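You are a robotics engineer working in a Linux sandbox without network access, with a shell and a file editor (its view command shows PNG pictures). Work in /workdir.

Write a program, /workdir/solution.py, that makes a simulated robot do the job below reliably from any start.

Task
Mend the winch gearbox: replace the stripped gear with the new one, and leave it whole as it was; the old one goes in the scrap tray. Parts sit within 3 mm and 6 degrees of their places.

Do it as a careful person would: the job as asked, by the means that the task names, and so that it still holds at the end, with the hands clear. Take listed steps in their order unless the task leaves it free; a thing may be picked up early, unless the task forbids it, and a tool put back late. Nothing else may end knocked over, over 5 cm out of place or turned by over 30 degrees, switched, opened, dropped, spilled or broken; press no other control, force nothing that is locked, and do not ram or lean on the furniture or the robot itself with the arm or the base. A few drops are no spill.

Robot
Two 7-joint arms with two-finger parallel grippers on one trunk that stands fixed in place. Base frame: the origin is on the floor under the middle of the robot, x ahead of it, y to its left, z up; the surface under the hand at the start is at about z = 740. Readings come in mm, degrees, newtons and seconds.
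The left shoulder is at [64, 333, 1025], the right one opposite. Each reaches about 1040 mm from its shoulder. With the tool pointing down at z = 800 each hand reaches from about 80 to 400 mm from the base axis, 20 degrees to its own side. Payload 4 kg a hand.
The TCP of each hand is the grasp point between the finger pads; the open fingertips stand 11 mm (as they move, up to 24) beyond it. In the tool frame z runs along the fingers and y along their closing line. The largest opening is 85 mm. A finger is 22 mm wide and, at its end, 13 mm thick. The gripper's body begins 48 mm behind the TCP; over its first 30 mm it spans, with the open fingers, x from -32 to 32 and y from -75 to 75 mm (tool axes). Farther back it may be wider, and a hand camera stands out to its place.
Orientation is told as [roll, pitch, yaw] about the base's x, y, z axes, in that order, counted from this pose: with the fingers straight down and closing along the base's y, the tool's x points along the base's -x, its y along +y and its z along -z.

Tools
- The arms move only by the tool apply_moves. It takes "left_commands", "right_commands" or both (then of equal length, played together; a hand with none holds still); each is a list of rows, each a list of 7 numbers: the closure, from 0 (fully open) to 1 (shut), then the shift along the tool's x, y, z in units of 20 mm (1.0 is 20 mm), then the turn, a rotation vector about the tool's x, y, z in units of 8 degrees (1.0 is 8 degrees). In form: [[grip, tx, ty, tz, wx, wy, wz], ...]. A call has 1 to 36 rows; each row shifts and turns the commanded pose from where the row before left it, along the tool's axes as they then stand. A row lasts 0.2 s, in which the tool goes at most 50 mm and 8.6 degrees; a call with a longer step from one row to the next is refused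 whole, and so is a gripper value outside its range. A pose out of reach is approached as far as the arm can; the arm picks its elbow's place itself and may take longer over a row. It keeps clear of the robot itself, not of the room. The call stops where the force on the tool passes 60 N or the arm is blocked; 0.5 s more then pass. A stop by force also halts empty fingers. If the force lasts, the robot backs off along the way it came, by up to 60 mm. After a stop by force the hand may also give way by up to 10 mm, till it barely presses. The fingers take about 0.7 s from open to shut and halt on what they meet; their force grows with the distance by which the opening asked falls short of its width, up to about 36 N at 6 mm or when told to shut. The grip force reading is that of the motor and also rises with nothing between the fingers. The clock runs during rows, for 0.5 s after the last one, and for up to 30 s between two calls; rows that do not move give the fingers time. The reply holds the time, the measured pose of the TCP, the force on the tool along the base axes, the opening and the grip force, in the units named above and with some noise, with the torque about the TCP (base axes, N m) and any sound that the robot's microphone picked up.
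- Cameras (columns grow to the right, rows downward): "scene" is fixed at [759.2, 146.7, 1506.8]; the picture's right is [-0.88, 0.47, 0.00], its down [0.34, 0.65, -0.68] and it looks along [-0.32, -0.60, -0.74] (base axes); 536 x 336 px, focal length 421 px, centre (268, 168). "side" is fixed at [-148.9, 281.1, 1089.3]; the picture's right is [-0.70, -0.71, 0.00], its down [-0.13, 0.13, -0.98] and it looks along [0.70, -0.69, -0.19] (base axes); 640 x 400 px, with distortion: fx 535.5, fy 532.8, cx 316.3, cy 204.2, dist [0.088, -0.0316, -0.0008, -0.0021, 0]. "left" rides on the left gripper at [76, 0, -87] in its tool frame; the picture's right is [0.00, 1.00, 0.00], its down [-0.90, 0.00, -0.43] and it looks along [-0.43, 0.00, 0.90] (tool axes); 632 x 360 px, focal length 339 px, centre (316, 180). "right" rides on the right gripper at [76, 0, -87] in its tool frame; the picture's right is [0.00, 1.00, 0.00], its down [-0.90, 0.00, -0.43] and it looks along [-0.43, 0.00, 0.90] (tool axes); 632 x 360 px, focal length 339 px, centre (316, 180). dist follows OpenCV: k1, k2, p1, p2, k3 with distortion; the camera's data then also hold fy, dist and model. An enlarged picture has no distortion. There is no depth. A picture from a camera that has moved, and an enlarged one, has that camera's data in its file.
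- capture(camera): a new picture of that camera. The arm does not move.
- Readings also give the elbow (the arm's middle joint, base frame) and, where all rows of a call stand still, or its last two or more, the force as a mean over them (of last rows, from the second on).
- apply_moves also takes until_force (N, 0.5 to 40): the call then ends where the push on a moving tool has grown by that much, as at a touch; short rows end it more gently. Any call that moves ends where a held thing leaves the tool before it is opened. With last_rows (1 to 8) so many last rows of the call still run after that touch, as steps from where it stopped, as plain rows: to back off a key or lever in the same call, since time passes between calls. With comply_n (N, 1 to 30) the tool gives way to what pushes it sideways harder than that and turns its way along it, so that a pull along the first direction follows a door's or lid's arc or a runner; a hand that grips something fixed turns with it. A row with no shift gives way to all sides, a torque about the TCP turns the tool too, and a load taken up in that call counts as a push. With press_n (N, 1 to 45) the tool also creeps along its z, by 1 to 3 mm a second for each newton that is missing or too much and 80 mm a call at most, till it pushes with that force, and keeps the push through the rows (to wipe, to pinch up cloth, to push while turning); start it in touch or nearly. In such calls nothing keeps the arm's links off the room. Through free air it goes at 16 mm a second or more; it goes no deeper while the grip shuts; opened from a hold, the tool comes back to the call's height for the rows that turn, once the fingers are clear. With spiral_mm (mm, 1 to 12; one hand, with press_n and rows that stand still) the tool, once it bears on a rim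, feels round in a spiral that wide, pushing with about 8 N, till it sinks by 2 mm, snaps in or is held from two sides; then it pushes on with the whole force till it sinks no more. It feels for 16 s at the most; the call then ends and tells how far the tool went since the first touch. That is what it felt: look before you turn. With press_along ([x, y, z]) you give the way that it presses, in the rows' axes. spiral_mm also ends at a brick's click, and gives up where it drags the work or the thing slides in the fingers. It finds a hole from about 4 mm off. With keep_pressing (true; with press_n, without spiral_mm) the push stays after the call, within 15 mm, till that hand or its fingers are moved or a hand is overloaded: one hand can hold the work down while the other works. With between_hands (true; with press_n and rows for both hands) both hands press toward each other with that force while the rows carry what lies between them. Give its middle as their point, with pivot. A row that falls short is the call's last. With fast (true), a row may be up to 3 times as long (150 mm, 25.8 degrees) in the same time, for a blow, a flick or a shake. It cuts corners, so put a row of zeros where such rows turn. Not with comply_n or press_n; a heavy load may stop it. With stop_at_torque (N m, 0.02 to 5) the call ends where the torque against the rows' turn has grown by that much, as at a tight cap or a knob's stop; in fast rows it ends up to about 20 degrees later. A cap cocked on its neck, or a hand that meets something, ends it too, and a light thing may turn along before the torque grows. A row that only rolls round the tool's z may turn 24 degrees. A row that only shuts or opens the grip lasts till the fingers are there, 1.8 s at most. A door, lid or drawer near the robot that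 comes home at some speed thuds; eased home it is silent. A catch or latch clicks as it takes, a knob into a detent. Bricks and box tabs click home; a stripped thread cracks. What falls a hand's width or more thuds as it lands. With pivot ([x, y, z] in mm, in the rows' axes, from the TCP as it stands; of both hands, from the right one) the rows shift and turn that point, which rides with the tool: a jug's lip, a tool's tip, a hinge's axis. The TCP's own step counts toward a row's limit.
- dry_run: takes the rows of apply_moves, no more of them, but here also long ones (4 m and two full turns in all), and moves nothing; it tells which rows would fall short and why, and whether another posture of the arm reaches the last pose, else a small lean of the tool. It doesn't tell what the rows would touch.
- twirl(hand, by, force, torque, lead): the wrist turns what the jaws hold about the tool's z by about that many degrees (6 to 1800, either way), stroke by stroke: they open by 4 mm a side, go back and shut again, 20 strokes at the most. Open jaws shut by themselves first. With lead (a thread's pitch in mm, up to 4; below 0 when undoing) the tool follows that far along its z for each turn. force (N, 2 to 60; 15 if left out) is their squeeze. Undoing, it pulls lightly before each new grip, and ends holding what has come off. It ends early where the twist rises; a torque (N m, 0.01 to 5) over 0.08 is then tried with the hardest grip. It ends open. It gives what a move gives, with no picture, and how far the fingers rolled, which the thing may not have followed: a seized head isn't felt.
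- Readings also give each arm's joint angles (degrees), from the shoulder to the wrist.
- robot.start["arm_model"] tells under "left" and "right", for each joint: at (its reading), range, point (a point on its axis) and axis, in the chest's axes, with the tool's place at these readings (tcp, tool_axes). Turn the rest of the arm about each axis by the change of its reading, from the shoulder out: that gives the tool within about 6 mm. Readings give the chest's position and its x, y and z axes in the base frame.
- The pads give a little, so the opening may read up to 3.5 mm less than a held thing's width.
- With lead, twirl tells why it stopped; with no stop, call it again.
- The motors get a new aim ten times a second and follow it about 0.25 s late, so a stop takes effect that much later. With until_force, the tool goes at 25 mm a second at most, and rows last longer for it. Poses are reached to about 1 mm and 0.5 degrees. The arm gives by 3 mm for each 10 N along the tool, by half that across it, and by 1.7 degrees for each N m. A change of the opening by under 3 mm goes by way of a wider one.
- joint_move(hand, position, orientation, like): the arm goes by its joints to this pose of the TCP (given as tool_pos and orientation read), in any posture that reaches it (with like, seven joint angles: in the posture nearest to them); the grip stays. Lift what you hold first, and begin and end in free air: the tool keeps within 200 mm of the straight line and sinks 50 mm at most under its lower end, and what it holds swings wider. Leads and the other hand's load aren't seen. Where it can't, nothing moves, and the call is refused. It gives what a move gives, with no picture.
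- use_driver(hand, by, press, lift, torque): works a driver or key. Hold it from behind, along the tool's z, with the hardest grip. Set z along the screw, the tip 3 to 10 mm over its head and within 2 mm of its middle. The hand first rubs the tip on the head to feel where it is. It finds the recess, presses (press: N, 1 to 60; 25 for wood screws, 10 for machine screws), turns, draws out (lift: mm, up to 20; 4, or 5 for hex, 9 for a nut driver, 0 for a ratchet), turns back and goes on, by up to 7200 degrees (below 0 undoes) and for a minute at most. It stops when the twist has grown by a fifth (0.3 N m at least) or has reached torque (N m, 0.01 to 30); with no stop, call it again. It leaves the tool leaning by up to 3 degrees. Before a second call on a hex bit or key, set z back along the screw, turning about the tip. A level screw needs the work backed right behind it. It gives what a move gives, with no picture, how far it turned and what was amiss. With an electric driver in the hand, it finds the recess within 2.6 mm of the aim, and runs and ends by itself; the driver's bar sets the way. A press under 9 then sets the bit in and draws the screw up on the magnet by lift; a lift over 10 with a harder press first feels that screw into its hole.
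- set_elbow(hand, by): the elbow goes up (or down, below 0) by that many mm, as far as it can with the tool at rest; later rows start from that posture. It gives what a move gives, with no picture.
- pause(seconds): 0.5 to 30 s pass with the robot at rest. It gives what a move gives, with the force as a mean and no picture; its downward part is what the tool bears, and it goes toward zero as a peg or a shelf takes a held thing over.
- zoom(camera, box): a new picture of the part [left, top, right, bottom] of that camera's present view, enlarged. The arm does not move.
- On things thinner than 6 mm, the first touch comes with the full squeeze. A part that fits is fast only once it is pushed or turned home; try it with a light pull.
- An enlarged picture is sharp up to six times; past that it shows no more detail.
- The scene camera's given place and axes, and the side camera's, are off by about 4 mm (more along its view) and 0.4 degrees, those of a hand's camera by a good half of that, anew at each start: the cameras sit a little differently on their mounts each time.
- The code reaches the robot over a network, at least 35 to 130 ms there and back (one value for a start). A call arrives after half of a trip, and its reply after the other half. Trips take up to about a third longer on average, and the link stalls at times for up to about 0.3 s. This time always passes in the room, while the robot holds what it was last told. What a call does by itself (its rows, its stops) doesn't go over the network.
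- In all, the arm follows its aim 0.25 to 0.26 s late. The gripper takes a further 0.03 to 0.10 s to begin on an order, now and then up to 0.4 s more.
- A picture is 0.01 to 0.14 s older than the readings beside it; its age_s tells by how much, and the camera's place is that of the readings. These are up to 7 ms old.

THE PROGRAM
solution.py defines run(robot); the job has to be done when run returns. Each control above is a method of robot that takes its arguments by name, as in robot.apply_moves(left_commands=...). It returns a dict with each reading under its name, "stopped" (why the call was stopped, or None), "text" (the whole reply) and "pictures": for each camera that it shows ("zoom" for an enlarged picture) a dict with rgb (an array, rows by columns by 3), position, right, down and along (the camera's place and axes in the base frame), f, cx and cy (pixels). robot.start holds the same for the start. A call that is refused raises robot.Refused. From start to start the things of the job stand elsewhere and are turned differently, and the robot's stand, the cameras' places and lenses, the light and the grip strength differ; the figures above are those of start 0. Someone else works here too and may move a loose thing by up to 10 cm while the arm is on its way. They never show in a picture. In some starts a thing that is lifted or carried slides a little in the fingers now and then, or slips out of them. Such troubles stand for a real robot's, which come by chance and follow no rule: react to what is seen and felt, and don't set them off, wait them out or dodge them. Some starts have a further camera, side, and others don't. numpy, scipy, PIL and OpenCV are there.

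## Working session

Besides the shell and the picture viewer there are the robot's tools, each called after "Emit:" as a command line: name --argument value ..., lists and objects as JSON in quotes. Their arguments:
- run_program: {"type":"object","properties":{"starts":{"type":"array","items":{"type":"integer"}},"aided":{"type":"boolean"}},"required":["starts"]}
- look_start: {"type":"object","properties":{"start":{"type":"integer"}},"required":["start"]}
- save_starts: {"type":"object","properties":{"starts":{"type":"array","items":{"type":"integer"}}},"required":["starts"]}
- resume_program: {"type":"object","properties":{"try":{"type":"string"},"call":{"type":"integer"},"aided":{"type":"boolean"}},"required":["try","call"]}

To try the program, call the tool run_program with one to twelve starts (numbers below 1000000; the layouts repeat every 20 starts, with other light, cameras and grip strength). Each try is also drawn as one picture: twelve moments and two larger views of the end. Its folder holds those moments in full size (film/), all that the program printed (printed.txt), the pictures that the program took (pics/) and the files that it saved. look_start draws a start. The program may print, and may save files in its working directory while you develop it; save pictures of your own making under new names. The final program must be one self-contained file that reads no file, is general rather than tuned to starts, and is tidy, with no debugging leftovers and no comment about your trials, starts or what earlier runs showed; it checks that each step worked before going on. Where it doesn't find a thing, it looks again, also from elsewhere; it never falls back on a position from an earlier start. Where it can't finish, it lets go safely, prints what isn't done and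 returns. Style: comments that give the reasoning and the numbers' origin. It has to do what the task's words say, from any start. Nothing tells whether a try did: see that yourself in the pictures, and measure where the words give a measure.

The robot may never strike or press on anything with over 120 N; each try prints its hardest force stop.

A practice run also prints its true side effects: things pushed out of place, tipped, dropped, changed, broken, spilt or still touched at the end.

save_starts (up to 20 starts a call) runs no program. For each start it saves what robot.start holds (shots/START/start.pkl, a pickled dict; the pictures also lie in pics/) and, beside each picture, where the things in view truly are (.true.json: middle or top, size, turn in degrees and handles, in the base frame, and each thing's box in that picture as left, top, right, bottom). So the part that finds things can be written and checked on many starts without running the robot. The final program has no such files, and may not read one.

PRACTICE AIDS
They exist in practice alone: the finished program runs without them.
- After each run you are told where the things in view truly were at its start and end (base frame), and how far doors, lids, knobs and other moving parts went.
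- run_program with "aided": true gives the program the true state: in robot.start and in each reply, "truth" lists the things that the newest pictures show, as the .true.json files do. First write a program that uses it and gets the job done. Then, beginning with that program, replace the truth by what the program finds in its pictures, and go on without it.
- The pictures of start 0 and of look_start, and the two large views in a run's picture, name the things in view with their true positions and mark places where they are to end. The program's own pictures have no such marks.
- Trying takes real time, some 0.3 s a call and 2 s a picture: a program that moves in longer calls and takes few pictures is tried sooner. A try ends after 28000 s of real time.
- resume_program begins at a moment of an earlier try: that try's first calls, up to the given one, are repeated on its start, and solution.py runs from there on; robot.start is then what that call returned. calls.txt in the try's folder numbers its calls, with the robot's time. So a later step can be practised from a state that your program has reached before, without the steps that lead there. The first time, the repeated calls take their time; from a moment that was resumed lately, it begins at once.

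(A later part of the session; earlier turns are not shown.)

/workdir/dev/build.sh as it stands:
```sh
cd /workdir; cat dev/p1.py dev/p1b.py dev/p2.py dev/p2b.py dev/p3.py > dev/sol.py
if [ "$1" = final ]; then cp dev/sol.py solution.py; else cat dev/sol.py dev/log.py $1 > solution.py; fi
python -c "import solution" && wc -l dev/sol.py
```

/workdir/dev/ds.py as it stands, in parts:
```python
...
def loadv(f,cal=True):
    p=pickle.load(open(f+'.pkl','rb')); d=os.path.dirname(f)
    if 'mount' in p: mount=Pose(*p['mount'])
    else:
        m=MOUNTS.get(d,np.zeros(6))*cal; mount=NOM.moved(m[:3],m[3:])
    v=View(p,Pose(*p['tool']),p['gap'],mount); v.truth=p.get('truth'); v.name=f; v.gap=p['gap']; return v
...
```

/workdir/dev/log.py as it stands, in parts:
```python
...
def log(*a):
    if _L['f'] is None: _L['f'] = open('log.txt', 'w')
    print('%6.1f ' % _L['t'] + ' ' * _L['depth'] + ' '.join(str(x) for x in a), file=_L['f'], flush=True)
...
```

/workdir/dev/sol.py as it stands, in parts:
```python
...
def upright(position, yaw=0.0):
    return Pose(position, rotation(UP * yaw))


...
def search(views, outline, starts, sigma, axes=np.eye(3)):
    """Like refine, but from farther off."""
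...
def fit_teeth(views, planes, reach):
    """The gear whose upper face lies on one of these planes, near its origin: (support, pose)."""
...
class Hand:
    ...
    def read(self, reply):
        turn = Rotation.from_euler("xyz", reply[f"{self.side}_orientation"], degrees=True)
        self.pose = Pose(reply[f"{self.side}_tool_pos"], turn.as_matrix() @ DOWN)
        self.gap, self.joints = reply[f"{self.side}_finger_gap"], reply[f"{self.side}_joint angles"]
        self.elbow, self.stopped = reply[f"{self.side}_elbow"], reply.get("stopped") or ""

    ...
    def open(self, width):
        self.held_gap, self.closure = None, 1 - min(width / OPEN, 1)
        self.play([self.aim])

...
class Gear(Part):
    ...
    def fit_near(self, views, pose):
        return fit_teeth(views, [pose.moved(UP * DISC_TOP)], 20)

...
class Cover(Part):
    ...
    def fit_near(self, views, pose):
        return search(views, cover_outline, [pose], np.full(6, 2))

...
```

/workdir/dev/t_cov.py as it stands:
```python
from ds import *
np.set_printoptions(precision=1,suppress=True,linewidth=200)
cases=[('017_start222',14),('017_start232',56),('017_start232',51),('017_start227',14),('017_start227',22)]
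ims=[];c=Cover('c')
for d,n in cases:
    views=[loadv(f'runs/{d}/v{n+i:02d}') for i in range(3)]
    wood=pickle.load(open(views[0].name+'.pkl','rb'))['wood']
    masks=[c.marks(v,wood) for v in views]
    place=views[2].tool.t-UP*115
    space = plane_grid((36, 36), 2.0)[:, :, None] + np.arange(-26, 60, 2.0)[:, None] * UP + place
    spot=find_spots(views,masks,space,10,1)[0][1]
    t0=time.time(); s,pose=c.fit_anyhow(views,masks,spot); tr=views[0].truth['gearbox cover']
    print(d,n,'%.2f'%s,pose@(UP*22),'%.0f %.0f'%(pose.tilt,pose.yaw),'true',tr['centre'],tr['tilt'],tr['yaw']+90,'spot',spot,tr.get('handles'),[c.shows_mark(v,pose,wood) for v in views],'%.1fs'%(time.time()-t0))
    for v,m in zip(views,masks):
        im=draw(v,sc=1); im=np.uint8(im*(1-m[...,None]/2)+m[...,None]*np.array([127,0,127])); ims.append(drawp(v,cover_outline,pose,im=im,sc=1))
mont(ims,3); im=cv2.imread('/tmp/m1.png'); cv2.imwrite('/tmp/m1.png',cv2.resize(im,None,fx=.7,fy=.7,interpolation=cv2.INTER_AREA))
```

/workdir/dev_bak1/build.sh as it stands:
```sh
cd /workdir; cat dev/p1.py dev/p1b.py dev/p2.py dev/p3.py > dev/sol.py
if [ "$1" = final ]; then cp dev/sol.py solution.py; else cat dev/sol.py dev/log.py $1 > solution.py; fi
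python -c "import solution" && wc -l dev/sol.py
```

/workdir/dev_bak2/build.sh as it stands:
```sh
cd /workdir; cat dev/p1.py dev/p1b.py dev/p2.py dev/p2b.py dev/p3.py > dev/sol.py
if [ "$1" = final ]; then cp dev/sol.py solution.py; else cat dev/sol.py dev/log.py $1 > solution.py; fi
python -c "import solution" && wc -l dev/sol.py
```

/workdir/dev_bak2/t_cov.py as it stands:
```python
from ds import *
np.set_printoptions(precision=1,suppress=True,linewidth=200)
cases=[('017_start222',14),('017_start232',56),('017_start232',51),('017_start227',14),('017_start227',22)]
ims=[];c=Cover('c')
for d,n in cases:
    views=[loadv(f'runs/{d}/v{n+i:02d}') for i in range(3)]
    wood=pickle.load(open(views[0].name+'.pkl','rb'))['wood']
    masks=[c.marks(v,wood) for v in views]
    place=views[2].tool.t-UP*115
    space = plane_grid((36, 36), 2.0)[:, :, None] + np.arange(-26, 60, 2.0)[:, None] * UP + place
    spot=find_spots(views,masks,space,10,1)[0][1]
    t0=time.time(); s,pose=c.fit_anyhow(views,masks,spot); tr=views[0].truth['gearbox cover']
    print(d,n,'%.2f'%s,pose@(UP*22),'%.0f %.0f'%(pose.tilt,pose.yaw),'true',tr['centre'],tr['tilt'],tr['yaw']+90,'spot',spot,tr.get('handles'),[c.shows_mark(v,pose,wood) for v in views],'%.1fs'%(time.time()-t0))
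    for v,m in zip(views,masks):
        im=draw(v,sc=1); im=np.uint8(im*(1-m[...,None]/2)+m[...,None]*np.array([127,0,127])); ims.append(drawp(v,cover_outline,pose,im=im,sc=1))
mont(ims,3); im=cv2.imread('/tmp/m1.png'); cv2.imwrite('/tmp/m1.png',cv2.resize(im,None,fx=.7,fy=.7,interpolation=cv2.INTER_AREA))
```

View /tmp/m1.png

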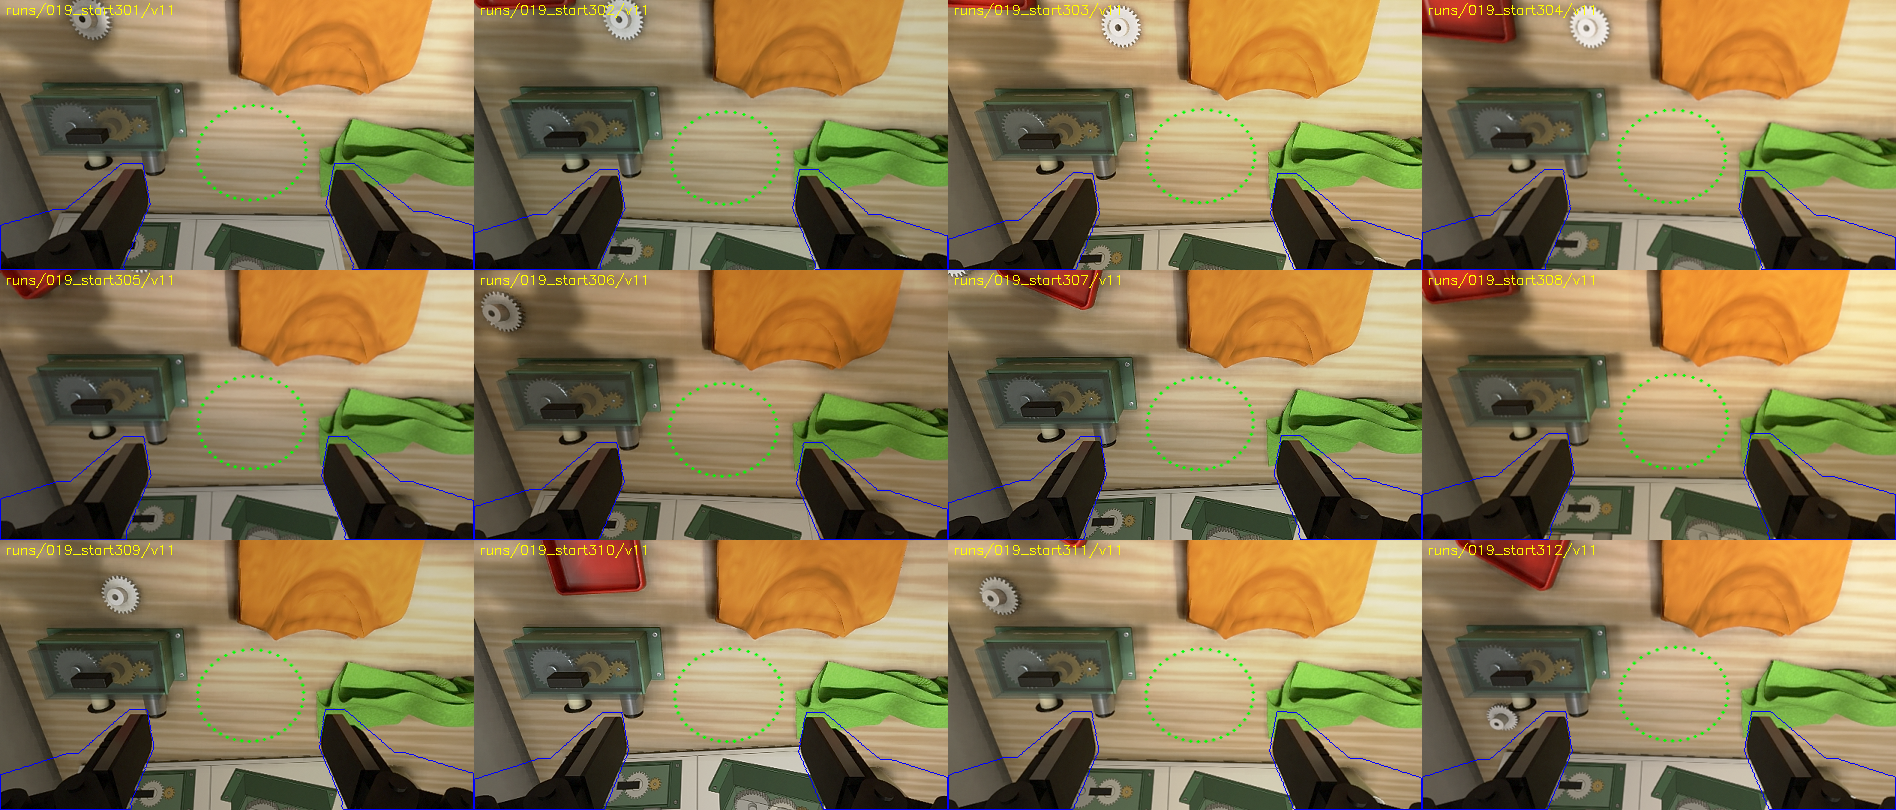

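```bash
cd /workdir; cat > dev/t_near.py <<'E'
from ds import *
import re
for d in sorted(glob.glob('runs/019*')):
    L=open(d+'/log.txt').read(); out=[]
    for m in re.finditer(r'> find ([a-z ]+)\n((?:.*\n){2,6}?).*> fit_near \((v\d+),(v\d+)\) <\[(.*?)\] y(\S+) t.*\n(?:.*fit_teeth.*\n)?.*< fit_near  \((\S+?),',L):
        part=Cover('c') if m[1]=='cover' else Gear('g',False)
        vs=[loadv(f'{d}/{m[k]}') for k in (3,4)]
        s,p=part.fit_near(vs,upright(np.array(m[5].split(),float),float(m[6])))
        out.append('%s %s>%.2f'%(m[1][0],m[7],s))
    print(d[-3:],' '.join(out[:8]))
E
OMP_NUM_THREADS=1 python dev/t_near.py; grep -n "fit_anyhow\|TRUTH gearbox cover" runs/018_start221/log.txt runs/018_start230/log.txt | sed -e 's/  */ /g' | cut -c6-140 | grep -v "< fit" | head -50
```

```text
301 c 0.63>0.65 c 0.68>0.84 s 0.71>0.78 n 0.85>0.90 c 0.80>0.83 c 0.66>0.67
302 c 0.64>0.66 c 0.79>0.84 s 0.75>0.77 n 0.80>0.90 c 0.69>0.83 c 0.65>0.66
303 c 0.70>0.70 c 0.83>0.84 s 0.72>0.77 n 0.74>0.86 c 0.79>0.84 c 0.66>0.66
304 c 0.61>0.63 c 0.65>0.78 s 0.76>0.77 n 0.03>0.03 n 0.76>0.89 c 0.77>0.78 c 0.60>0.62
305 c 0.57>0.63 c 0.69>0.80 s 0.60>0.77 n 0.82>0.90 c 0.62>0.81 c 0.63>0.68
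306 c 0.65>0.68 c 0.83>0.84 s 0.74>0.77 n 0.76>0.89 c 0.83>0.85 c 0.54>0.66
307 c 0.68>0.71 c 0.69>0.84 s 0.71>0.76 n 0.85>0.87
308 c 0.63>0.63 c 0.75>0.81 s 0.66>0.77 n 0.85>0.89 c 0.75>0.81 c 0.65>0.65
309 c 0.65>0.68 c 0.71>0.83 s 0.76>0.76 n 0.89>0.89 c 0.81>0.85 c 0.65>0.66
310 c 0.71>0.73 c 0.78>0.83 s 0.68>0.77 n 0.85>0.88 c 0.81>0.85 c 0.64>0.68
311 c 0.59>0.67 c 0.61>0.79 s 0.56>0.76 n 0.50>0.86 n 0.16>0.15 n 0.16>0.15 n 0.13>0.14 n 0.17>0.15
312 c 0.65>0.66 c 0.75>0.82 s 0.73>0.78 n 0.81>0.91 c 0.76>0.81 c 0.59>0.61
018_start221/log.txt:2: 0.0 TRUTH gearbox cover [638.0, -442.0, 800.0] yaw -90.0 tilt 0
018_start221/log.txt:55: 55.2 TRUTH gearbox cover [638.0, -443.0, 823.0] yaw -90.0 tilt 0
018_start221/log.txt:60: 59.3 TRUTH gearbox cover [620.0, -296.0, 762.0] yaw -121.0 tilt 177
018_start221/log.txt:80: 74.5 > fit_anyhow (v14,v15,v16) (.,.,.) [ 624. -290.7 743.6]
018_start221/log.txt:89: 103.4 > fit_anyhow (v17,v18,v19) (.,.,.) [ 540. -290.7 743.6]
018_start221/log.txt:98: 130.1 > fit_anyhow (v20,v21,v22) (.,.,.) [ 496. -292.7 743.6]
018_start221/log.txt:110: 162.6 > fit_anyhow (v24,v25,v26) (.,.,.) [ 460. -292.7 743.6]
018_start221/log.txt:119: 191.0 > fit_anyhow (v27,v28,v29) (.,.,.) [ 396. -278.7 743.6]
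018_start221/log.txt:131: 224.8 > fit_anyhow (v31,v32,v33) (.,.,.) [ 618. -516.7 827.6]
018_start221/log.txt:143: 259.8 > fit_anyhow (v35,v36,v37) (.,.,.) [ 704. -418.7 743.6]
018_start221/log.txt:155: 294.7 > fit_anyhow (v39,v40,v41) (.,.,.) [ 458. -394.7 765.6]
018_start221/log.txt:164: 324.4 > fit_anyhow (v42,v43,v44) (.,.,.) [ 420. -290.7 743.6]
018_start221/log.txt:184: 359.5 > fit_anyhow (v46,v47,v48) (.,.,.) [ 622. -292.7 743.6]
018_start221/log.txt:193: 387.2 > fit_anyhow (v49,v50,v51) (.,.,.) [ 498. -292.7 743.6]
018_start221/log.txt:202: 416.1 > fit_anyhow (v52,v53,v54) (.,.,.) [ 538. -290.7 743.6]
018_start221/log.txt:214: 449.0 > fit_anyhow (v56,v57,v58) (.,.,.) [ 452. -290.7 743.6]
018_start221/log.txt:223: 478.9 > fit_anyhow (v59,v60,v61) (.,.,.) [ 396. -278.7 743.6]
018_start221/log.txt:235: 511.7 > fit_anyhow (v63,v64,v65) (.,.,.) [ 618. -514.7 827.6]
018_start221/log.txt:247: 544.2 > fit_anyhow (v67,v68,v69) (.,.,.) [ 706. -418.7 743.6]
018_start221/log.txt:256: 572.1 > fit_anyhow (v70,v71,v72) (.,.,.) [ 606. -420.7 757.6]
018_start221/log.txt:268: 603.6 > fit_anyhow (v74,v75,v76) (.,.,.) [ 458. -394.7 765.6]
018_start221/log.txt:277: 629.8 > fit_anyhow (v77,v78,v79) (.,.,.) [ 416. -290.7 743.6]
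018_start221/log.txt:297: 663.5 > fit_anyhow (v81,v82,v83) (.,.,.) [ 622. -292.7 743.6]
018_start221/log.txt:306: 689.8 > fit_anyhow (v84,v85,v86) (.,.,.) [ 498. -292.7 743.6]
018_start221/log.txt:315: 718.1 > fit_anyhow (v87,v88,v89) (.,.,.) [ 540. -290.7 743.6]
018_start221/log.txt:327: 751.0 > fit_anyhow (v91,v92,v93) (.,.,.) [ 606. -396.7 759.6]
018_start221/log.txt:336: 776.8 > fit_anyhow (v94,v95,v96) (.,.,.) [ 454. -290.7 743.6]
018_start221/log.txt:351: 809.7 > fit_anyhow (v99,v100,v101) (.,.,.) [ 706. -418.7 743.6]
018_start221/log.txt:363: 841.8 > fit_anyhow (v103,v104,v105) (.,.,.) [ 458. -394.7 765.6]
018_start221/log.txt:372: 867.5 > fit_anyhow (v106,v107,v108) (.,.,.) [ 420. -290.7 743.6]
018_start221/log.txt:381: 894.5 > fit_anyhow (v109,v110,v111) (.,.,.) [ 396. -278.7 743.6]
018_start221/log.txt:401: 927.7 > fit_anyhow (v113,v114,v115) (.,.,.) [ 622. -292.7 743.6]
018_start221/log.txt:410: 954.1 > fit_anyhow (v116,v117,v118) (.,.,.) [ 496. -292.7 743.6]
018_start221/log.txt:419: 982.5 > fit_anyhow (v119,v120,v121) (.,.,.) [ 538. -290.7 743.6]
018_start221/log.txt:431:1014.0 > fit_anyhow (v123,v124,v125) (.,.,.) [ 604. -424.7 761.6]
018_start221/log.txt:440:1040.2 > fit_anyhow (v126,v127,v128) (.,.,.) [ 450. -290.7 743.6]
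018_start221/log.txt:452:1069.0 > fit_anyhow (v130,v131,v132) (.,.,.) [ 618. -516.7 827.6]
018_start221/log.txt:464:1099.2 > fit_anyhow (v134,v135,v136) (.,.,.) [ 710. -416.7 743.6]
018_start221/log.txt:473:1126.3 > fit_anyhow (v137,v138,v139) (.,.,.) [ 772. -560.7 811.6]
018_start221/log.txt:485:1158.6 > fit_anyhow (v141,v142,v143) (.,.,.) [ 458. -394.7 765.6]
018_start221/log.txt:494:1185.8 > fit_anyhow (v144,v145,v146) (.,.,.) [ 422. -290.7 743.6]
018_start221/log.txt:503:1212.7 > fit_anyhow (v147,v148,v149) (.,.,.) [ 396. -278.7 743.6]
018_start221/log.txt:523:1246.8 > fit_anyhow (v151,v152,v153) (.,.,.) [ 622. -292.7 743.6]
018_start221/log.txt:532:1274.4 > fit_anyhow (v154,v155,v156) (.,.,.) [ 500. -292.7 743.6]
018_start221/log.txt:541:1303.0 > fit_anyhow (v157,v158,v159) (.,.,.) [ 538. -290.7 743.6]
018_start221/log.txt:553:1335.8 > fit_anyhow (v161,v162,v163) (.,.,.) [ 592. -422.7 775.6]
018_start221/log.txt:562:1362.5 > fit_anyhow (v164,v165,v166) (.,.,.) [ 460. -290.7 743.6]
018_start221/log.txt:574:1392.3 > fit_anyhow (v168,v169,v170) (.,.,.) [ 616. -516.7 827.6]
018_start221/log.txt:586:1423.3 > fit_anyhow (v172,v173,v174) (.,.,.) [ 708. -418.7 743.6]
018_start221/log.txt:595:1448.6 > fit_anyhow (v175,v176,v177) (.,.,.) [ 794. -584.7 759.6]
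```

```bash
cd /workdir; grep -n "fit_anyhow\|TRUTH gearbox cover" runs/018_start230/log.txt | sed -e 's/  */ /g' | cut -c1-110 | tail -n +4| grep -v "< fit" | awk '/TRUTH/{print; n=0} /fit_any/{if(n++<3)print}' | tail -12; sed -i "s/^cases=.*/cases=[(a.split(':')[0],int(a.split(':')[1])) for a in sys.argv[1:]]/; s/c=Cover('c')/c=Cover('c');c.whereabouts=Pose()/" dev/t_cov.py; OMP_NUM_THREADS=1 python dev/t_cov.py 018_start221:14 018_start221:17 018_start222:14 018_start227:14 | cut -c1-220
```

```text
304: 376.8 TRUTH gearbox cover [581.0, -176.0, 788.0] yaw -92.0 tilt 131
309: 380.9 TRUTH gearbox cover [587.0, -173.0, 798.0] yaw -90.0 tilt 106
311: 384.1 TRUTH gearbox cover [590.0, -174.0, 770.0] yaw -90.0 tilt 106
314: 385.1 TRUTH gearbox cover [580.0, -175.0, 766.0] yaw -91.0 tilt 129
337: 401.9 > fit_anyhow (v49,v50,v51) (.,.,.) [ 569.9 -176.5 750.3]
349: 433.0 TRUTH gearbox cover [580.0, -174.0, 789.0] yaw -91.0 tilt 129
354: 437.1 TRUTH gearbox cover [590.0, -172.0, 796.0] yaw -89.0 tilt 104
356: 440.3 TRUTH gearbox cover [590.0, -172.0, 770.0] yaw -89.0 tilt 104
359: 441.4 TRUTH gearbox cover [579.0, -173.0, 767.0] yaw -89.0 tilt 126
382: 458.3 > fit_anyhow (v56,v57,v58) (.,.,.) [ 555.9 -166.5 774.3]
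391: 486.8 > fit_anyhow (v59,v60,v61) (.,.,.) [ 567.9 -174.5 752.3]
400: 516.1 > fit_anyhow (v62,v63,v64) (.,.,.) [ 667.9 -302.5 760.3]
018_start221 14 0.78 [ 619.6 -296.4  762.2] 177 -31 true [620.0, -296.0, 762.0] 177 -31.0 spot [ 623.1 -291.2  746.8] [[619.0, -296.0, 747.0]] [np.True_, np.True_, np.True_] 31.0s
018_start221 17 0.26 [ 525.6 -282.4  741.2] 95 95 true [620.0, -296.0, 762.0] 177 -31.0 spot [ 533.4 -291.2  745.5] [[619.0, -296.0, 747.0]] [np.True_, np.True_, np.True_] 34.4s
018_start222 14 0.75 [ 721.2 -371.1  761.6] 145 49 true [721.0, -371.0, 761.0] 145 49.0 spot [ 724.4 -366.4  748.4] [[727.0, -365.0, 749.0]] [np.True_, np.True_, np.True_] 13.9s
018_start227 14 0.69 [ 514.2 -251.6  762.9] 140 -37 true [514.0, -251.0, 763.0] 141 -37.0 spot [ 505.2 -249.6  753.9] [[507.0, -246.0, 751.0]] [np.True_, np.True_, np.True_] 17.2s
```

View /tmp/m1.png

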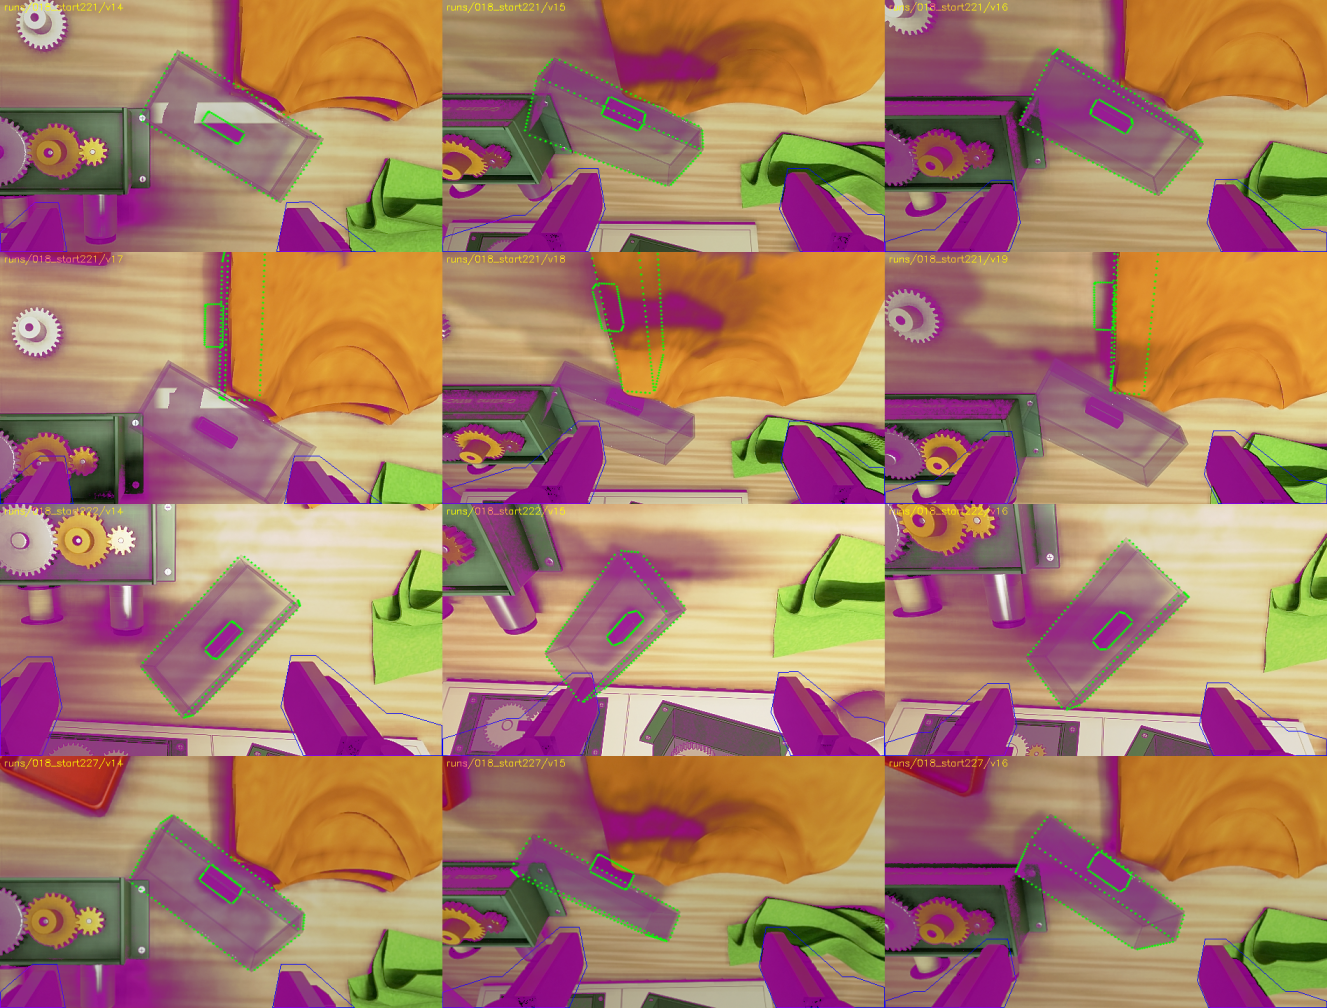

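```bash
cd /workdir; bash dev/build.sh dev/hook.py
```

```text
1279 dev/sol.py
```

Emit:
run_program --starts '[221,222,224,225,227,230,232,307]' --aided true

```text
start 221: the program ran to its end; ended at 329 s after 178 calls; force stops 0; side effects: none; picture: runs/020_start221/film.png
truly, at the start (base frame, mm): new gear middle [532.0, -450.0, 751.0], turned -6.0 degrees; gearbox cover middle [638.0, -442.0, 800.0], turned -90.0 degrees; stripped gear middle [638.0, -428.0, 790.0], turned -90.0 degrees; scrap tray top [422.0, -430.0, 744.0], turned -95.0 degrees; folded orange t-shirt middle [505.0, -202.0, 771.0], turned -89.0 degrees; scrap tray middle [422.0, -430.0, 751.0], turned -95.0 degrees; folded orange t-shirt middle [508.0, -198.0, 750.0], turned -91.0 degrees; microfiber cloth middle [694.0, -54.0, 759.0]
truly, at the end (base frame, mm): new gear middle [638.0, -428.0, 790.0], turned 8.0 degrees; gearbox cover middle [638.0, -442.0, 800.0], turned -90.0 degrees; stripped gear middle [419.0, -430.0, 755.0], turned -86.0 degrees; scrap tray top [422.0, -430.0, 744.0], turned -95.0 degrees; scrap tray middle [422.0, -430.0, 751.0], turned -95.0 degrees; folded orange t-shirt middle [505.0, -202.0, 771.0], turned -89.0 degrees; folded orange t-shirt middle [508.0, -198.0, 750.0], turned -91.0 degrees
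The gearbox is mended.

start 222: the program ran to its end; ended at 921 s after 386 calls; force stops 0; side effects: none; picture: runs/020_start222/film.png
truly, at the start (base frame, mm): new gear middle [527.0, -438.0, 751.0], turned 50.0 degrees; gearbox cover middle [638.0, -492.0, 800.0], turned -90.0 degrees; stripped gear middle [638.0, -478.0, 790.0], turned -90.0 degrees; scrap tray top [470.0, -534.0, 744.0], turned 2.0 degrees; scrap tray middle [470.0, -534.0, 751.0], turned 2.0 degrees; folded orange t-shirt middle [505.0, -252.0, 771.0], turned -89.0 degrees; folded orange t-shirt middle [508.0, -248.0, 750.0], turned -91.0 degrees; microfiber cloth middle [694.0, -104.0, 759.0]
truly, at the end (base frame, mm): new gear middle [527.0, -438.0, 751.0], turned 50.0 degrees; gearbox cover middle [743.0, -322.0, 762.0], turned -90.0 degrees; stripped gear middle [467.0, -553.0, 757.0], turned -172.0 degrees; scrap tray top [469.0, -535.0, 744.0], turned 2.0 degrees; scrap tray middle [469.0, -535.0, 751.0], turned 2.0 degrees; folded orange t-shirt middle [505.0, -252.0, 771.0], turned -89.0 degrees; folded orange t-shirt middle [508.0, -248.0, 750.0], turned -91.0 degrees
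Stopped, as the part slipped out of the fingers. Not done: scrapping the stripped gear, fitting the new gear, putting the cover back, a last look in the scrap tray

start 224: the program ran to its end; ended at 346 s after 149 calls; force stops 0; side effects: none; picture: runs/020_start224/film.png
truly, at the start (base frame, mm): new gear middle [434.0, -418.0, 751.0], turned -95.0 degrees; gearbox cover middle [538.0, -492.0, 800.0], turned -90.0 degrees; stripped gear middle [538.0, -478.0, 790.0], turned -90.0 degrees; scrap tray top [399.0, -545.0, 744.0], turned -95.0 degrees; microfiber cloth middle [594.0, -104.0, 759.0]; folded orange t-shirt middle [405.0, -252.0, 771.0], turned -89.0 degrees; folded orange t-shirt middle [408.0, -248.0, 750.0], turned -91.0 degrees; scrap tray middle [399.0, -545.0, 751.0], turned -95.0 degrees; scrap cup middle [758.0, -88.0, 770.0], turned -100.0 degrees
truly, at the end (base frame, mm): new gear middle [538.0, -479.0, 790.0], turned -104.0 degrees; gearbox cover middle [538.0, -493.0, 800.0], turned -90.0 degrees; stripped gear middle [379.0, -521.0, 755.0], turned -79.0 degrees; scrap tray top [399.0, -545.0, 744.0], turned -95.0 degrees; scrap tray middle [399.0, -545.0, 751.0], turned -95.0 degrees; folded orange t-shirt middle [405.0, -252.0, 771.0], turned -89.0 degrees; folded orange t-shirt middle [408.0, -248.0, 750.0], turned -91.0 degrees; microfiber cloth middle [594.0, -104.0, 759.0]
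The gearbox is mended.

start 225: the program ran to its end; ended at 505 s after 238 calls; force stops 0; side effects: none; picture: runs/020_start225/film.png
truly, at the start (base frame, mm): new gear middle [542.0, -444.0, 751.0], turned -84.0 degrees; gearbox cover middle [688.0, -492.0, 800.0], turned -90.0 degrees; stripped gear middle [688.0, -478.0, 790.0], turned -90.0 degrees; scrap tray top [527.0, -547.0, 744.0], turned 118.0 degrees; scrap tray middle [527.0, -547.0, 751.0], turned 118.0 degrees; folded orange t-shirt middle [555.0, -252.0, 771.0], turned -89.0 degrees; folded orange t-shirt middle [558.0, -248.0, 750.0], turned -91.0 degrees; microfiber cloth middle [744.0, -104.0, 759.0]
truly, at the end (base frame, mm): new gear middle [688.0, -479.0, 790.0], turned -75.0 degrees; gearbox cover middle [688.0, -492.0, 800.0], turned -90.0 degrees; stripped gear middle [525.0, -548.0, 755.0], turned -86.0 degrees; scrap tray top [527.0, -547.0, 744.0], turned 118.0 degrees; scrap tray middle [527.0, -547.0, 751.0], turned 118.0 degrees; folded orange t-shirt middle [555.0, -252.0, 771.0], turned -89.0 degrees; folded orange t-shirt middle [558.0, -248.0, 750.0], turned -91.0 degrees
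The gearbox is mended.

start 227: the program ran to its end; ended at 406 s after 180 calls; force stops 0; side effects: none; picture: runs/020_start227/film.png
truly, at the start (base frame, mm): new gear middle [392.0, -486.0, 751.0], turned 153.0 degrees; gearbox cover middle [538.0, -392.0, 800.0], turned -90.0 degrees; stripped gear middle [538.0, -378.0, 790.0], turned -90.0 degrees; scrap tray top [386.0, -373.0, 744.0], turned 157.0 degrees; folded orange t-shirt middle [405.0, -152.0, 771.0], turned -89.0 degrees; folded orange t-shirt middle [408.0, -148.0, 750.0], turned -91.0 degrees; microfiber cloth middle [594.0, -4.0, 759.0]; scrap tray middle [386.0, -373.0, 751.0], turned 157.0 degrees
truly, at the end (base frame, mm): new gear middle [538.0, -378.0, 790.0], turned -79.0 degrees; gearbox cover middle [538.0, -392.0, 800.0], turned -90.0 degrees; stripped gear middle [384.0, -372.0, 755.0], turned -86.0 degrees; scrap tray top [386.0, -373.0, 744.0], turned 157.0 degrees; scrap tray middle [386.0, -373.0, 751.0], turned 157.0 degrees; folded orange t-shirt middle [405.0, -152.0, 771.0], turned -89.0 degrees; folded orange t-shirt middle [408.0, -148.0, 750.0], turned -91.0 degrees; microfiber cloth middle [594.0, -4.0, 759.0]
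The gearbox is mended.

start 230: the program ran to its end; ended at 1006 s after 393 calls; force stops 0; side effects: none; picture: runs/020_start230/film.png
truly, at the start (base frame, mm): new gear middle [347.0, -343.0, 751.0], turned -23.0 degrees; gearbox cover middle [588.0, -342.0, 800.0], turned -90.0 degrees; stripped gear middle [588.0, -328.0, 790.0], turned -90.0 degrees; scrap tray top [463.0, -319.0, 744.0], turned -177.0 degrees; folded orange t-shirt middle [455.0, -102.0, 771.0], turned -89.0 degrees; folded orange t-shirt middle [458.0, -98.0, 750.0], turned -91.0 degrees; scrap tray middle [463.0, -319.0, 751.0], turned -177.0 degrees; microfiber cloth middle [644.0, 46.0, 759.0]
truly, at the end (base frame, mm): new gear middle [563.0, -191.0, 754.0], turned -135.0 degrees; gearbox cover middle [657.0, -175.0, 762.0], turned -90.0 degrees; stripped gear middle [460.0, -319.0, 755.0], turned -86.0 degrees; scrap tray top [461.0, -319.0, 744.0], turned -178.0 degrees; folded orange t-shirt middle [456.0, -103.0, 771.0], turned -88.0 degrees; folded orange t-shirt middle [459.0, -97.0, 750.0], turned -92.0 degrees; scrap tray middle [461.0, -319.0, 751.0], turned -178.0 degrees; microfiber cloth middle [644.0, 46.0, 759.0]; gearbox leaflet middle [841.0, -211.0, 873.0], turned -86.0 degrees; scrap cup middle [808.0, 62.0, 770.0], turned -100.0 degrees
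Stopped, as the hand was held up on its way. Not done: fitting the new gear, putting the cover back, a last look in the scrap tray

start 232: the program ran to its end; ended at 841 s after 338 calls; force stops 0; side effects: none; picture: runs/020_start232/film.png
truly, at the start (base frame, mm): new gear middle [734.0, -514.0, 751.0], turned -86.0 degrees; gearbox cover middle [638.0, -442.0, 800.0], turned -90.0 degrees; stripped gear middle [638.0, -428.0, 790.0], turned -90.0 degrees; scrap tray top [498.0, -434.0, 744.0], turned -30.0 degrees; folded orange t-shirt middle [505.0, -202.0, 771.0], turned -89.0 degrees; folded orange t-shirt middle [508.0, -198.0, 750.0], turned -91.0 degrees; scrap tray middle [498.0, -434.0, 751.0], turned -30.0 degrees; microfiber cloth middle [694.0, -54.0, 759.0]
truly, at the end (base frame, mm): new gear middle [709.0, -434.0, 753.0], turned 9.0 degrees; gearbox cover middle [704.0, -273.0, 762.0], turned -90.0 degrees; stripped gear middle [496.0, -434.0, 755.0], turned -86.0 degrees; scrap tray top [498.0, -434.0, 744.0], turned -30.0 degrees; gearbox leaflet middle [902.0, -323.0, 873.0], turned -92.0 degrees; scrap tray middle [498.0, -434.0, 751.0], turned -30.0 degrees; folded orange t-shirt middle [505.0, -202.0, 771.0], turned -89.0 degrees; folded orange t-shirt middle [508.0, -198.0, 750.0], turned -91.0 degrees
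Stopped, as the hand has no room for the new gear. Not done: fitting the new gear, putting the cover back, a last look in the scrap tray

start 307: the program ran to its end; ended at 1978 s after 705 calls; force stops 0; side effects: none; picture: runs/020_start307/film.png
truly, at the start (base frame, mm): new gear middle [392.0, -486.0, 751.0], turned 153.0 degrees; gearbox cover middle [538.0, -392.0, 800.0], turned -90.0 degrees; stripped gear middle [538.0, -378.0, 790.0], turned -90.0 degrees; scrap tray top [386.0, -373.0, 744.0], turned 157.0 degrees; folded orange t-shirt middle [405.0, -152.0, 771.0], turned -89.0 degrees; folded orange t-shirt middle [408.0, -148.0, 750.0], turned -91.0 degrees; scrap tray middle [386.0, -373.0, 751.0], turned 157.0 degrees; microfiber cloth middle [594.0, -4.0, 759.0]
truly, at the end (base frame, mm): new gear middle [483.0, -435.0, 753.0], turned -14.0 degrees; gearbox cover middle [605.0, -225.0, 762.0], turned -90.0 degrees; stripped gear middle [386.0, -371.0, 755.0], turned -86.0 degrees; scrap tray top [386.0, -373.0, 744.0], turned 157.0 degrees; scrap tray middle [386.0, -373.0, 751.0], turned 157.0 degrees; gearbox leaflet middle [809.0, -263.0, 873.0], turned -88.0 degrees; folded orange t-shirt middle [405.0, -152.0, 771.0], turned -89.0 degrees; folded orange t-shirt middle [408.0, -148.0, 750.0], turned -91.0 degrees; microfiber cloth middle [594.0, -4.0, 759.0]
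Stopped, as the new gear was not found. Not done: fitting the new gear, putting the cover back, a last look in the scrap tray
```

```bash
cd /workdir; cat > dev/ev2.sh <<'E'
# compact story of one run: $1 dir, $2 from, $3 lines
python - "$@" <<'P'
import sys,re
d=sys.argv[1]; t0=float(sys.argv[2]) if len(sys.argv)>2 else 0; n=int(sys.argv[3]) if len(sys.argv)>3 else 40
last={}; out=[]; call=''
for l in open(d+'/log.txt'):
    l=re.sub(r' +',' ',l.strip()); 
    try: t=float(l.split()[0])
    except Exception: out.append(l); continue
    m=re.search(r'TRUTH (.*?) (\[.*)',l)
    if m: last[m[1]]=m[2].replace('.0','')
    if re.search(r'^\S+ #',l): call=l
    if t<t0: continue
    m=re.search(r'> find (.*)',l)
    if m:
        k={'cover':'gearbox cover'}.get(m[1],m[1]); out.append(f'{t:.0f} find {m[1]} TRUE {last.get(k)}')
    elif 'SETBACK' in l: out.append(l+(' || '+call[:260] if 'slipped' not in l and 'no room' not in l else ''))
    elif re.search(r'FORCED|Traceback|Error|< fit_anyhow|> park |set_elbow|joint_move|spiral',l): out.append(l[:120])
    elif '< fit_near' in l and float(re.search(r'\((\S+?),',l)[1])<.6: out.append(l[:60])
print('\n'.join(out[:n]))
P
E
for s in 221 225 227; do echo == $s; bash dev/ev2.sh runs/020_start$s 40 34; done
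```

```text
== 221
40.1 > park cover
69 find cover TRUE [708, -276, 762] yaw -90 tilt 0
83 find stripped gear TRUE [638, -428, 790] yaw -90 tilt 0
120 find new gear TRUE [532, -450, 751] yaw -6 tilt 0
134.3 < fit_anyhow (0.89,<[ 532.2 -450. 739.4] y-2.7 t0.2>) cpu 5.4
153.1 FORCED DROP new
156.7 SETBACK the part slipped out of the fingers
159 find new gear TRUE [539, -465, 751] yaw 5 tilt 0
172.5 < fit_anyhow (0.88,<[ 538.9 -465.7 739.5] y-5.8 t0.2>) cpu 5.7
204 find new gear TRUE [638, -429, 790] yaw 7 tilt 0
210 find cover TRUE [708, -276, 762] yaw -90 tilt 0
231.6 FORCED DROP cover
236.2 SETBACK the part slipped out of the fingers
239 find cover TRUE [651, -352, 791] yaw -66 tilt 32
251.5 < fit_anyhow (0.75,<[ 644.6 -362.2 771.6] y19.2 t31.9>) cpu 10.3
251.5 > park cover
285 find cover TRUE [708, -277, 762] yaw -90 tilt 0
316 find cover TRUE [638, -443, 800] yaw -90 tilt 0
== 225
57.7 FORCED DROP cover
62.4 SETBACK the part slipped out of the fingers
65 find cover TRUE [688, -490, 804] yaw -90 tilt 4
77.8 < fit_anyhow (0.59,<[ 687.6 -488.7 781.4] y-0.4 t3.2>) cpu 35.1
116.5 < fit_anyhow (0.22,<[ 580.3 -311.5 736.6] y83.4 t91.8>) cpu 36.7
155.1 < fit_anyhow (0.25,<[ 558.9 -312. 741.5] y-88.1 t95.4>) cpu 36.4
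155.1 > park cover
208 find cover TRUE [759, -324, 763] yaw -90 tilt 1
223 find stripped gear TRUE [688, -478, 790] yaw -90 tilt 0
242.4 FORCED DROP old
246.5 SETBACK the part slipped out of the fingers
253 find stripped gear TRUE [596, -516, 751] yaw -85 tilt 0
266.1 < fit_anyhow (0.72,<[ 596.5 -516.5 739.3] y0.8 t0.5>) cpu 5.8
302 find new gear TRUE [542, -444, 751] yaw -84 tilt 0
316.2 < fit_anyhow (0.86,<[ 541.9 -444.1 739.7] y1.7 t0.3>) cpu 5.2
333.0 SETBACK the fingers did not shut on the part || 333.0 #140 1 [542.6, -443.2, 774.1] [-0.3, 0.1, 1.6] F [0.3, -0.1, 0.0] gap 0.2 elb 388/152 J16,53,48,97,-48,53,-126
336 find new gear TRUE [610, -462, 751] yaw -87 tilt 0
342.5 < fit_near (0.03,<[ 557.4 -463.3 739.4] y-2.2 t1.6>) c
356.8 < fit_anyhow (0.87,<[ 609.5 -462.4 739.6] y-0.8 t0.5>) cpu 4.4
374.5 FORCED DROP new
378.3 SETBACK the part slipped out of the fingers
381 find new gear TRUE [579, -399, 751] yaw -73 tilt 0
393.8 < fit_anyhow (0.85,<[ 579.4 -398.8 739.7] y-0.9 t0.4>) cpu 5.1
424 find new gear TRUE [688, -479, 790] yaw -76 tilt 0
430 find cover TRUE [759, -324, 763] yaw -90 tilt 1
451.2 SETBACK the part slipped out of the fingers
454 find cover TRUE [759, -324, 763] yaw -90 tilt 1
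466.4 < fit_anyhow (0.81,<[ 759.2 -323.9 738.9] y-0.9 t0.4>) cpu 2.9
493 find cover TRUE [688, -492, 800] yaw -90 tilt 0
== 227
58.2 FORCED DROP cover
62.4 SETBACK the part slipped out of the fingers
65 find cover TRUE [538, -390, 804] yaw -90 tilt 4
78.0 < fit_anyhow (0.60,<[ 538.4 -388.9 782.3] y-0.3 t3.5>) cpu 35.9
116.6 < fit_anyhow (0.16,<[ 410.4 -210.4 744.3] y93.4 t94.5>) cpu 36.4
155.0 < fit_anyhow (0.19,<[ 445.6 -211.6 742.3] y-84.3 t93.5>) cpu 35.0
155.0 > park cover
208 find cover TRUE [608, -223, 762] yaw -90 tilt 0
222 find stripped gear TRUE [538, -378, 790] yaw -90 tilt 0
240.9 FORCED DROP old
244.1 SETBACK the part slipped out of the fingers
251 find stripped gear TRUE [538, -378, 790] yaw -85 tilt 0
264.3 < fit_anyhow (0.70,<[ 537.9 -378.1 779.4] y1.4 t0.2>) cpu 6.1
300 find new gear TRUE [392, -486, 751] yaw 153 tilt 0
312.4 < fit_anyhow (0.86,<[ 391.9 -486.5 740.2] y3.5 t0.2>) cpu 4.7
357 find new gear TRUE [538, -378, 790] yaw -76 tilt 1
362 find cover TRUE [608, -223, 762] yaw -90 tilt 0
394 find cover TRUE [538, -392, 800] yaw -90 tilt 0
```

```bash
cd /workdir; for s in 222 230; do echo == $s; bash dev/ev2.sh runs/020_start$s 40 42; done
```

```text
== 222
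57.0 FORCED DROP cover
61.8 SETBACK the part slipped out of the fingers
64 find cover TRUE [670, -405, 790] yaw -118 tilt 27
77.0 < fit_anyhow (0.62,<[ 663.5 -413.5 770.4] y-28.9 t27.2>) cpu 34.4
115.5 < fit_anyhow (0.33,<[ 700.7 -474.8 766.6] y-0.3 t101.4>) cpu 36.2
154.2 < fit_anyhow (0.23,<[ 526.5 -311. 743.7] y84.3 t93.3>) cpu 35.8
154.2 > park cover
209 find cover TRUE [743, -322, 762] yaw -90 tilt 0
226 find stripped gear TRUE [638, -478, 790] yaw -90 tilt 0
245.3 FORCED DROP old
248.8 SETBACK the part slipped out of the fingers
256 find stripped gear TRUE [634, -490, 795] yaw -110 tilt 110
269.3 < fit_anyhow (0.61,<[ 624.2 -485.6 797.2] y-25.7 t104.6>) cpu 12.5
291.5 < fit_anyhow (0.31,<[ 536.4 -304.2 793.9] y-9.3 t60.3>) cpu 10.5
311.2 < fit_anyhow (0.37,<[ 552.2 -187.7 794.5] y7.7 t29.4>) cpu 10.5
355 find stripped gear TRUE [470, -545, 763] yaw 180 tilt 90
360.7 < fit_near (0.36,<[ 475.1 -534.3 781.3] y-90.3 t90.9>)
373.2 < fit_anyhow (0.53,<[ 471. -534.1 762.6] y176.3 t90.4>) cpu 10.0
393.4 < fit_anyhow (0.25,<[ 542.7 -307.1 794.3] y-105.0 t99.1>) cpu 10.2
412.6 < fit_anyhow (0.44,<[ 437.3 -310.2 806.2] y21.8 t42.7>) cpu 9.8
453 find stripped gear TRUE [467, -547, 763] yaw -180 tilt 90
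459.1 < fit_near (0.40,<[ 461. -535.4 770.2] y174.9 t90.5>) 
471.6 < fit_anyhow (0.52,<[ 466.7 -536. 761.2] y-178.6 t90.0>) cpu 10.0
491.3 < fit_anyhow (0.45,<[ 436.2 -310.7 807.6] y17.8 t38.4>) cpu 9.6
511.0 < fit_anyhow (0.26,<[ 544.5 -311. 795.8] y-89.6 t101.8>) cpu 9.0
551 find stripped gear TRUE [469, -546, 763] yaw -180 tilt 89
556.7 < fit_near (0.49,<[ 467. -535.2 765.6] y-175.7 t90.4>)
569.3 < fit_anyhow (0.52,<[ 469.2 -534.9 762.9] y173.9 t90.8>) cpu 9.0
588.4 < fit_anyhow (0.31,<[ 534.9 -299.9 791.2] y-33.2 t30.4>) cpu 8.7
605.9 < fit_anyhow (0.44,<[ 435.8 -310.2 806.1] y10.6 t40.3>) cpu 8.7
646 find stripped gear TRUE [467, -546, 763] yaw -179 tilt 92
651.3 < fit_near (0.29,<[ 450. -534.7 764.9] y-173.4 t90.4>)
663.8 < fit_anyhow (0.52,<[ 466.1 -534. 762.6] y-166.4 t91.7>) cpu 8.9
682.3 < fit_anyhow (0.44,<[ 437.5 -310.9 806.2] y-3.5 t37.0>) cpu 10.9
703.3 < fit_anyhow (0.27,<[ 544.8 -313.2 798.3] y-79.0 t100.9>) cpu 10.6
745 find stripped gear TRUE [468, -546, 763] yaw 179 tilt 89
751.1 < fit_near (0.46,<[ 467.3 -535.1 767.8] y-170.1 t90.4>
763.6 < fit_anyhow (0.53,<[ 468.7 -534.9 762.7] y-168.7 t91.2>) cpu 10.0
783.2 < fit_anyhow (0.44,<[ 436.3 -309.4 805.7] y22.8 t34.5>) cpu 9.1
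802.4 < fit_anyhow (0.29,<[ 544.5 -299.9 804.2] y-30.4 t106.3>) cpu 8.3
842 find stripped gear TRUE [468, -545, 763] yaw 180 tilt 90
847.0 < fit_near (0.35,<[ 450.3 -533.8 766.5] y-161.0 t90.7>
== 230
40 find cover TRUE [588, -342, 800] yaw -90 tilt 0
47.0 > park cover
66.2 FORCED DROP cover
70.9 SETBACK the part slipped out of the fingers
74 find cover TRUE [621, -258, 792] yaw -73 tilt 32
86.9 < fit_anyhow (0.60,<[ 613.8 -267.9 773.7] y12.5 t32.1>) cpu 35.6
125.8 < fit_anyhow (0.24,<[ 479.9 -160. 727. ] y82.0 t93.4>) cpu 36.0
164.8 < fit_anyhow (0.16,<[ 522.8 -159.1 738.5] y-83.8 t94.3>) cpu 35.3
164.8 > park cover
219 find cover TRUE [657, -175, 762] yaw -90 tilt 0
233 find stripped gear TRUE [588, -328, 790] yaw -90 tilt 0
252.4 FORCED DROP old
256.3 SETBACK the part slipped out of the fingers
263 find stripped gear TRUE [533, -321, 751] yaw -80 tilt 0
276.2 < fit_anyhow (0.62,<[ 533.1 -320.8 739.8] y6.3 t0.5>) cpu 6.0
292.1 < fit_anyhow (0.23,<[ 467.7 -158. 723.5] y-23.0 t103.0>) cpu 10.9
312.3 < fit_anyhow (0.19,<[ 458.3 -172.1 818.2] y17.4 t87.4>) cpu 10.5
356 find new gear TRUE [347, -343, 751] yaw -23 tilt 0
369.2 < fit_anyhow (0.78,<[ 347.3 -343.3 740.6] y-6.5 t0.4>) cpu 4.7
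387.9 FORCED DROP new
393.0 SETBACK the part slipped out of the fingers
396 find new gear TRUE [527, -329, 754] yaw -121 tilt 124
410.4 < fit_anyhow (0.52,<[ 537.1 -328.1 759.9] y-39.9 t125.9>) cpu 9.8
430.2 < fit_anyhow (0.37,<[ 398.7 -100.4 777.9] y100.2 t112.5>) cpu 9.4
451.3 < fit_anyhow (0.13,<[ 599. -375.3 763.4] y22.5 t79.1>) cpu 9.2
451.3 > park new gear
472.8 SETBACK the new gear has been moved || 472.8 #184 18 [530.6, -332.8, 817.1] [3.6, -6.2, 2.8] F [-0.4, -0.6, 0.6] gap 54.3 elb 319/177 J33,47,58,108,-58,54,-124
476 find new gear TRUE [527, -329, 754] yaw -121 tilt 124
481.7 < fit_near (0.30,<[ 531.5 -327.4 767.5] y-40.7 t127.5>
495.2 < fit_anyhow (0.52,<[ 536.3 -328.9 760.2] y-49.8 t125.0>) cpu 10.0
515.0 < fit_anyhow (0.40,<[ 744.3 -214.5 791.3] y-64.2 t132.7>) cpu 10.0
535.1 < fit_anyhow (0.12,<[ 599.5 -375.8 763.9] y30.6 t81.6>) cpu 9.6
535.1 > park new gear
577 find new gear TRUE [563, -191, 754] yaw -135 tilt 125
588.7 < fit_near (0.08,<[ 593.7 -202.6 766.6] y46.8 t81.2>) 
602.1 < fit_anyhow (0.55,<[ 566.2 -199.8 760.8] y-135.0 t120.4>) cpu 9.6
619.1 < fit_anyhow (0.29,<[ 757.9 -117.4 756.3] y-8.5 t119.7>) cpu 8.3
637.0 < fit_anyhow (0.40,<[ 743.8 -212.6 791.2] y-51.5 t134.4>) cpu 8.5
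637.0 > park new gear
657.3 SETBACK the fingers met something over the new gear || 657.3 #258 8 {'until_force': 5} [571.9, -176.2, 791.5] [-31.5, 15.9, 8.9] F [0.7, -0.4, 0.1] gap 19.6 elb 497/152 J56,88,92,59,-55,99,-160 stopped in row 8 (right hand): the force on the tool changed by as much as was asked; the commanded pose now lies on the 
660 find new gear TRUE [563, -191, 754] yaw -135 tilt 125
667.5 < fit_near (0.25,<[ 584.2 -199.8 752.7] y-141.9 t121.0
```

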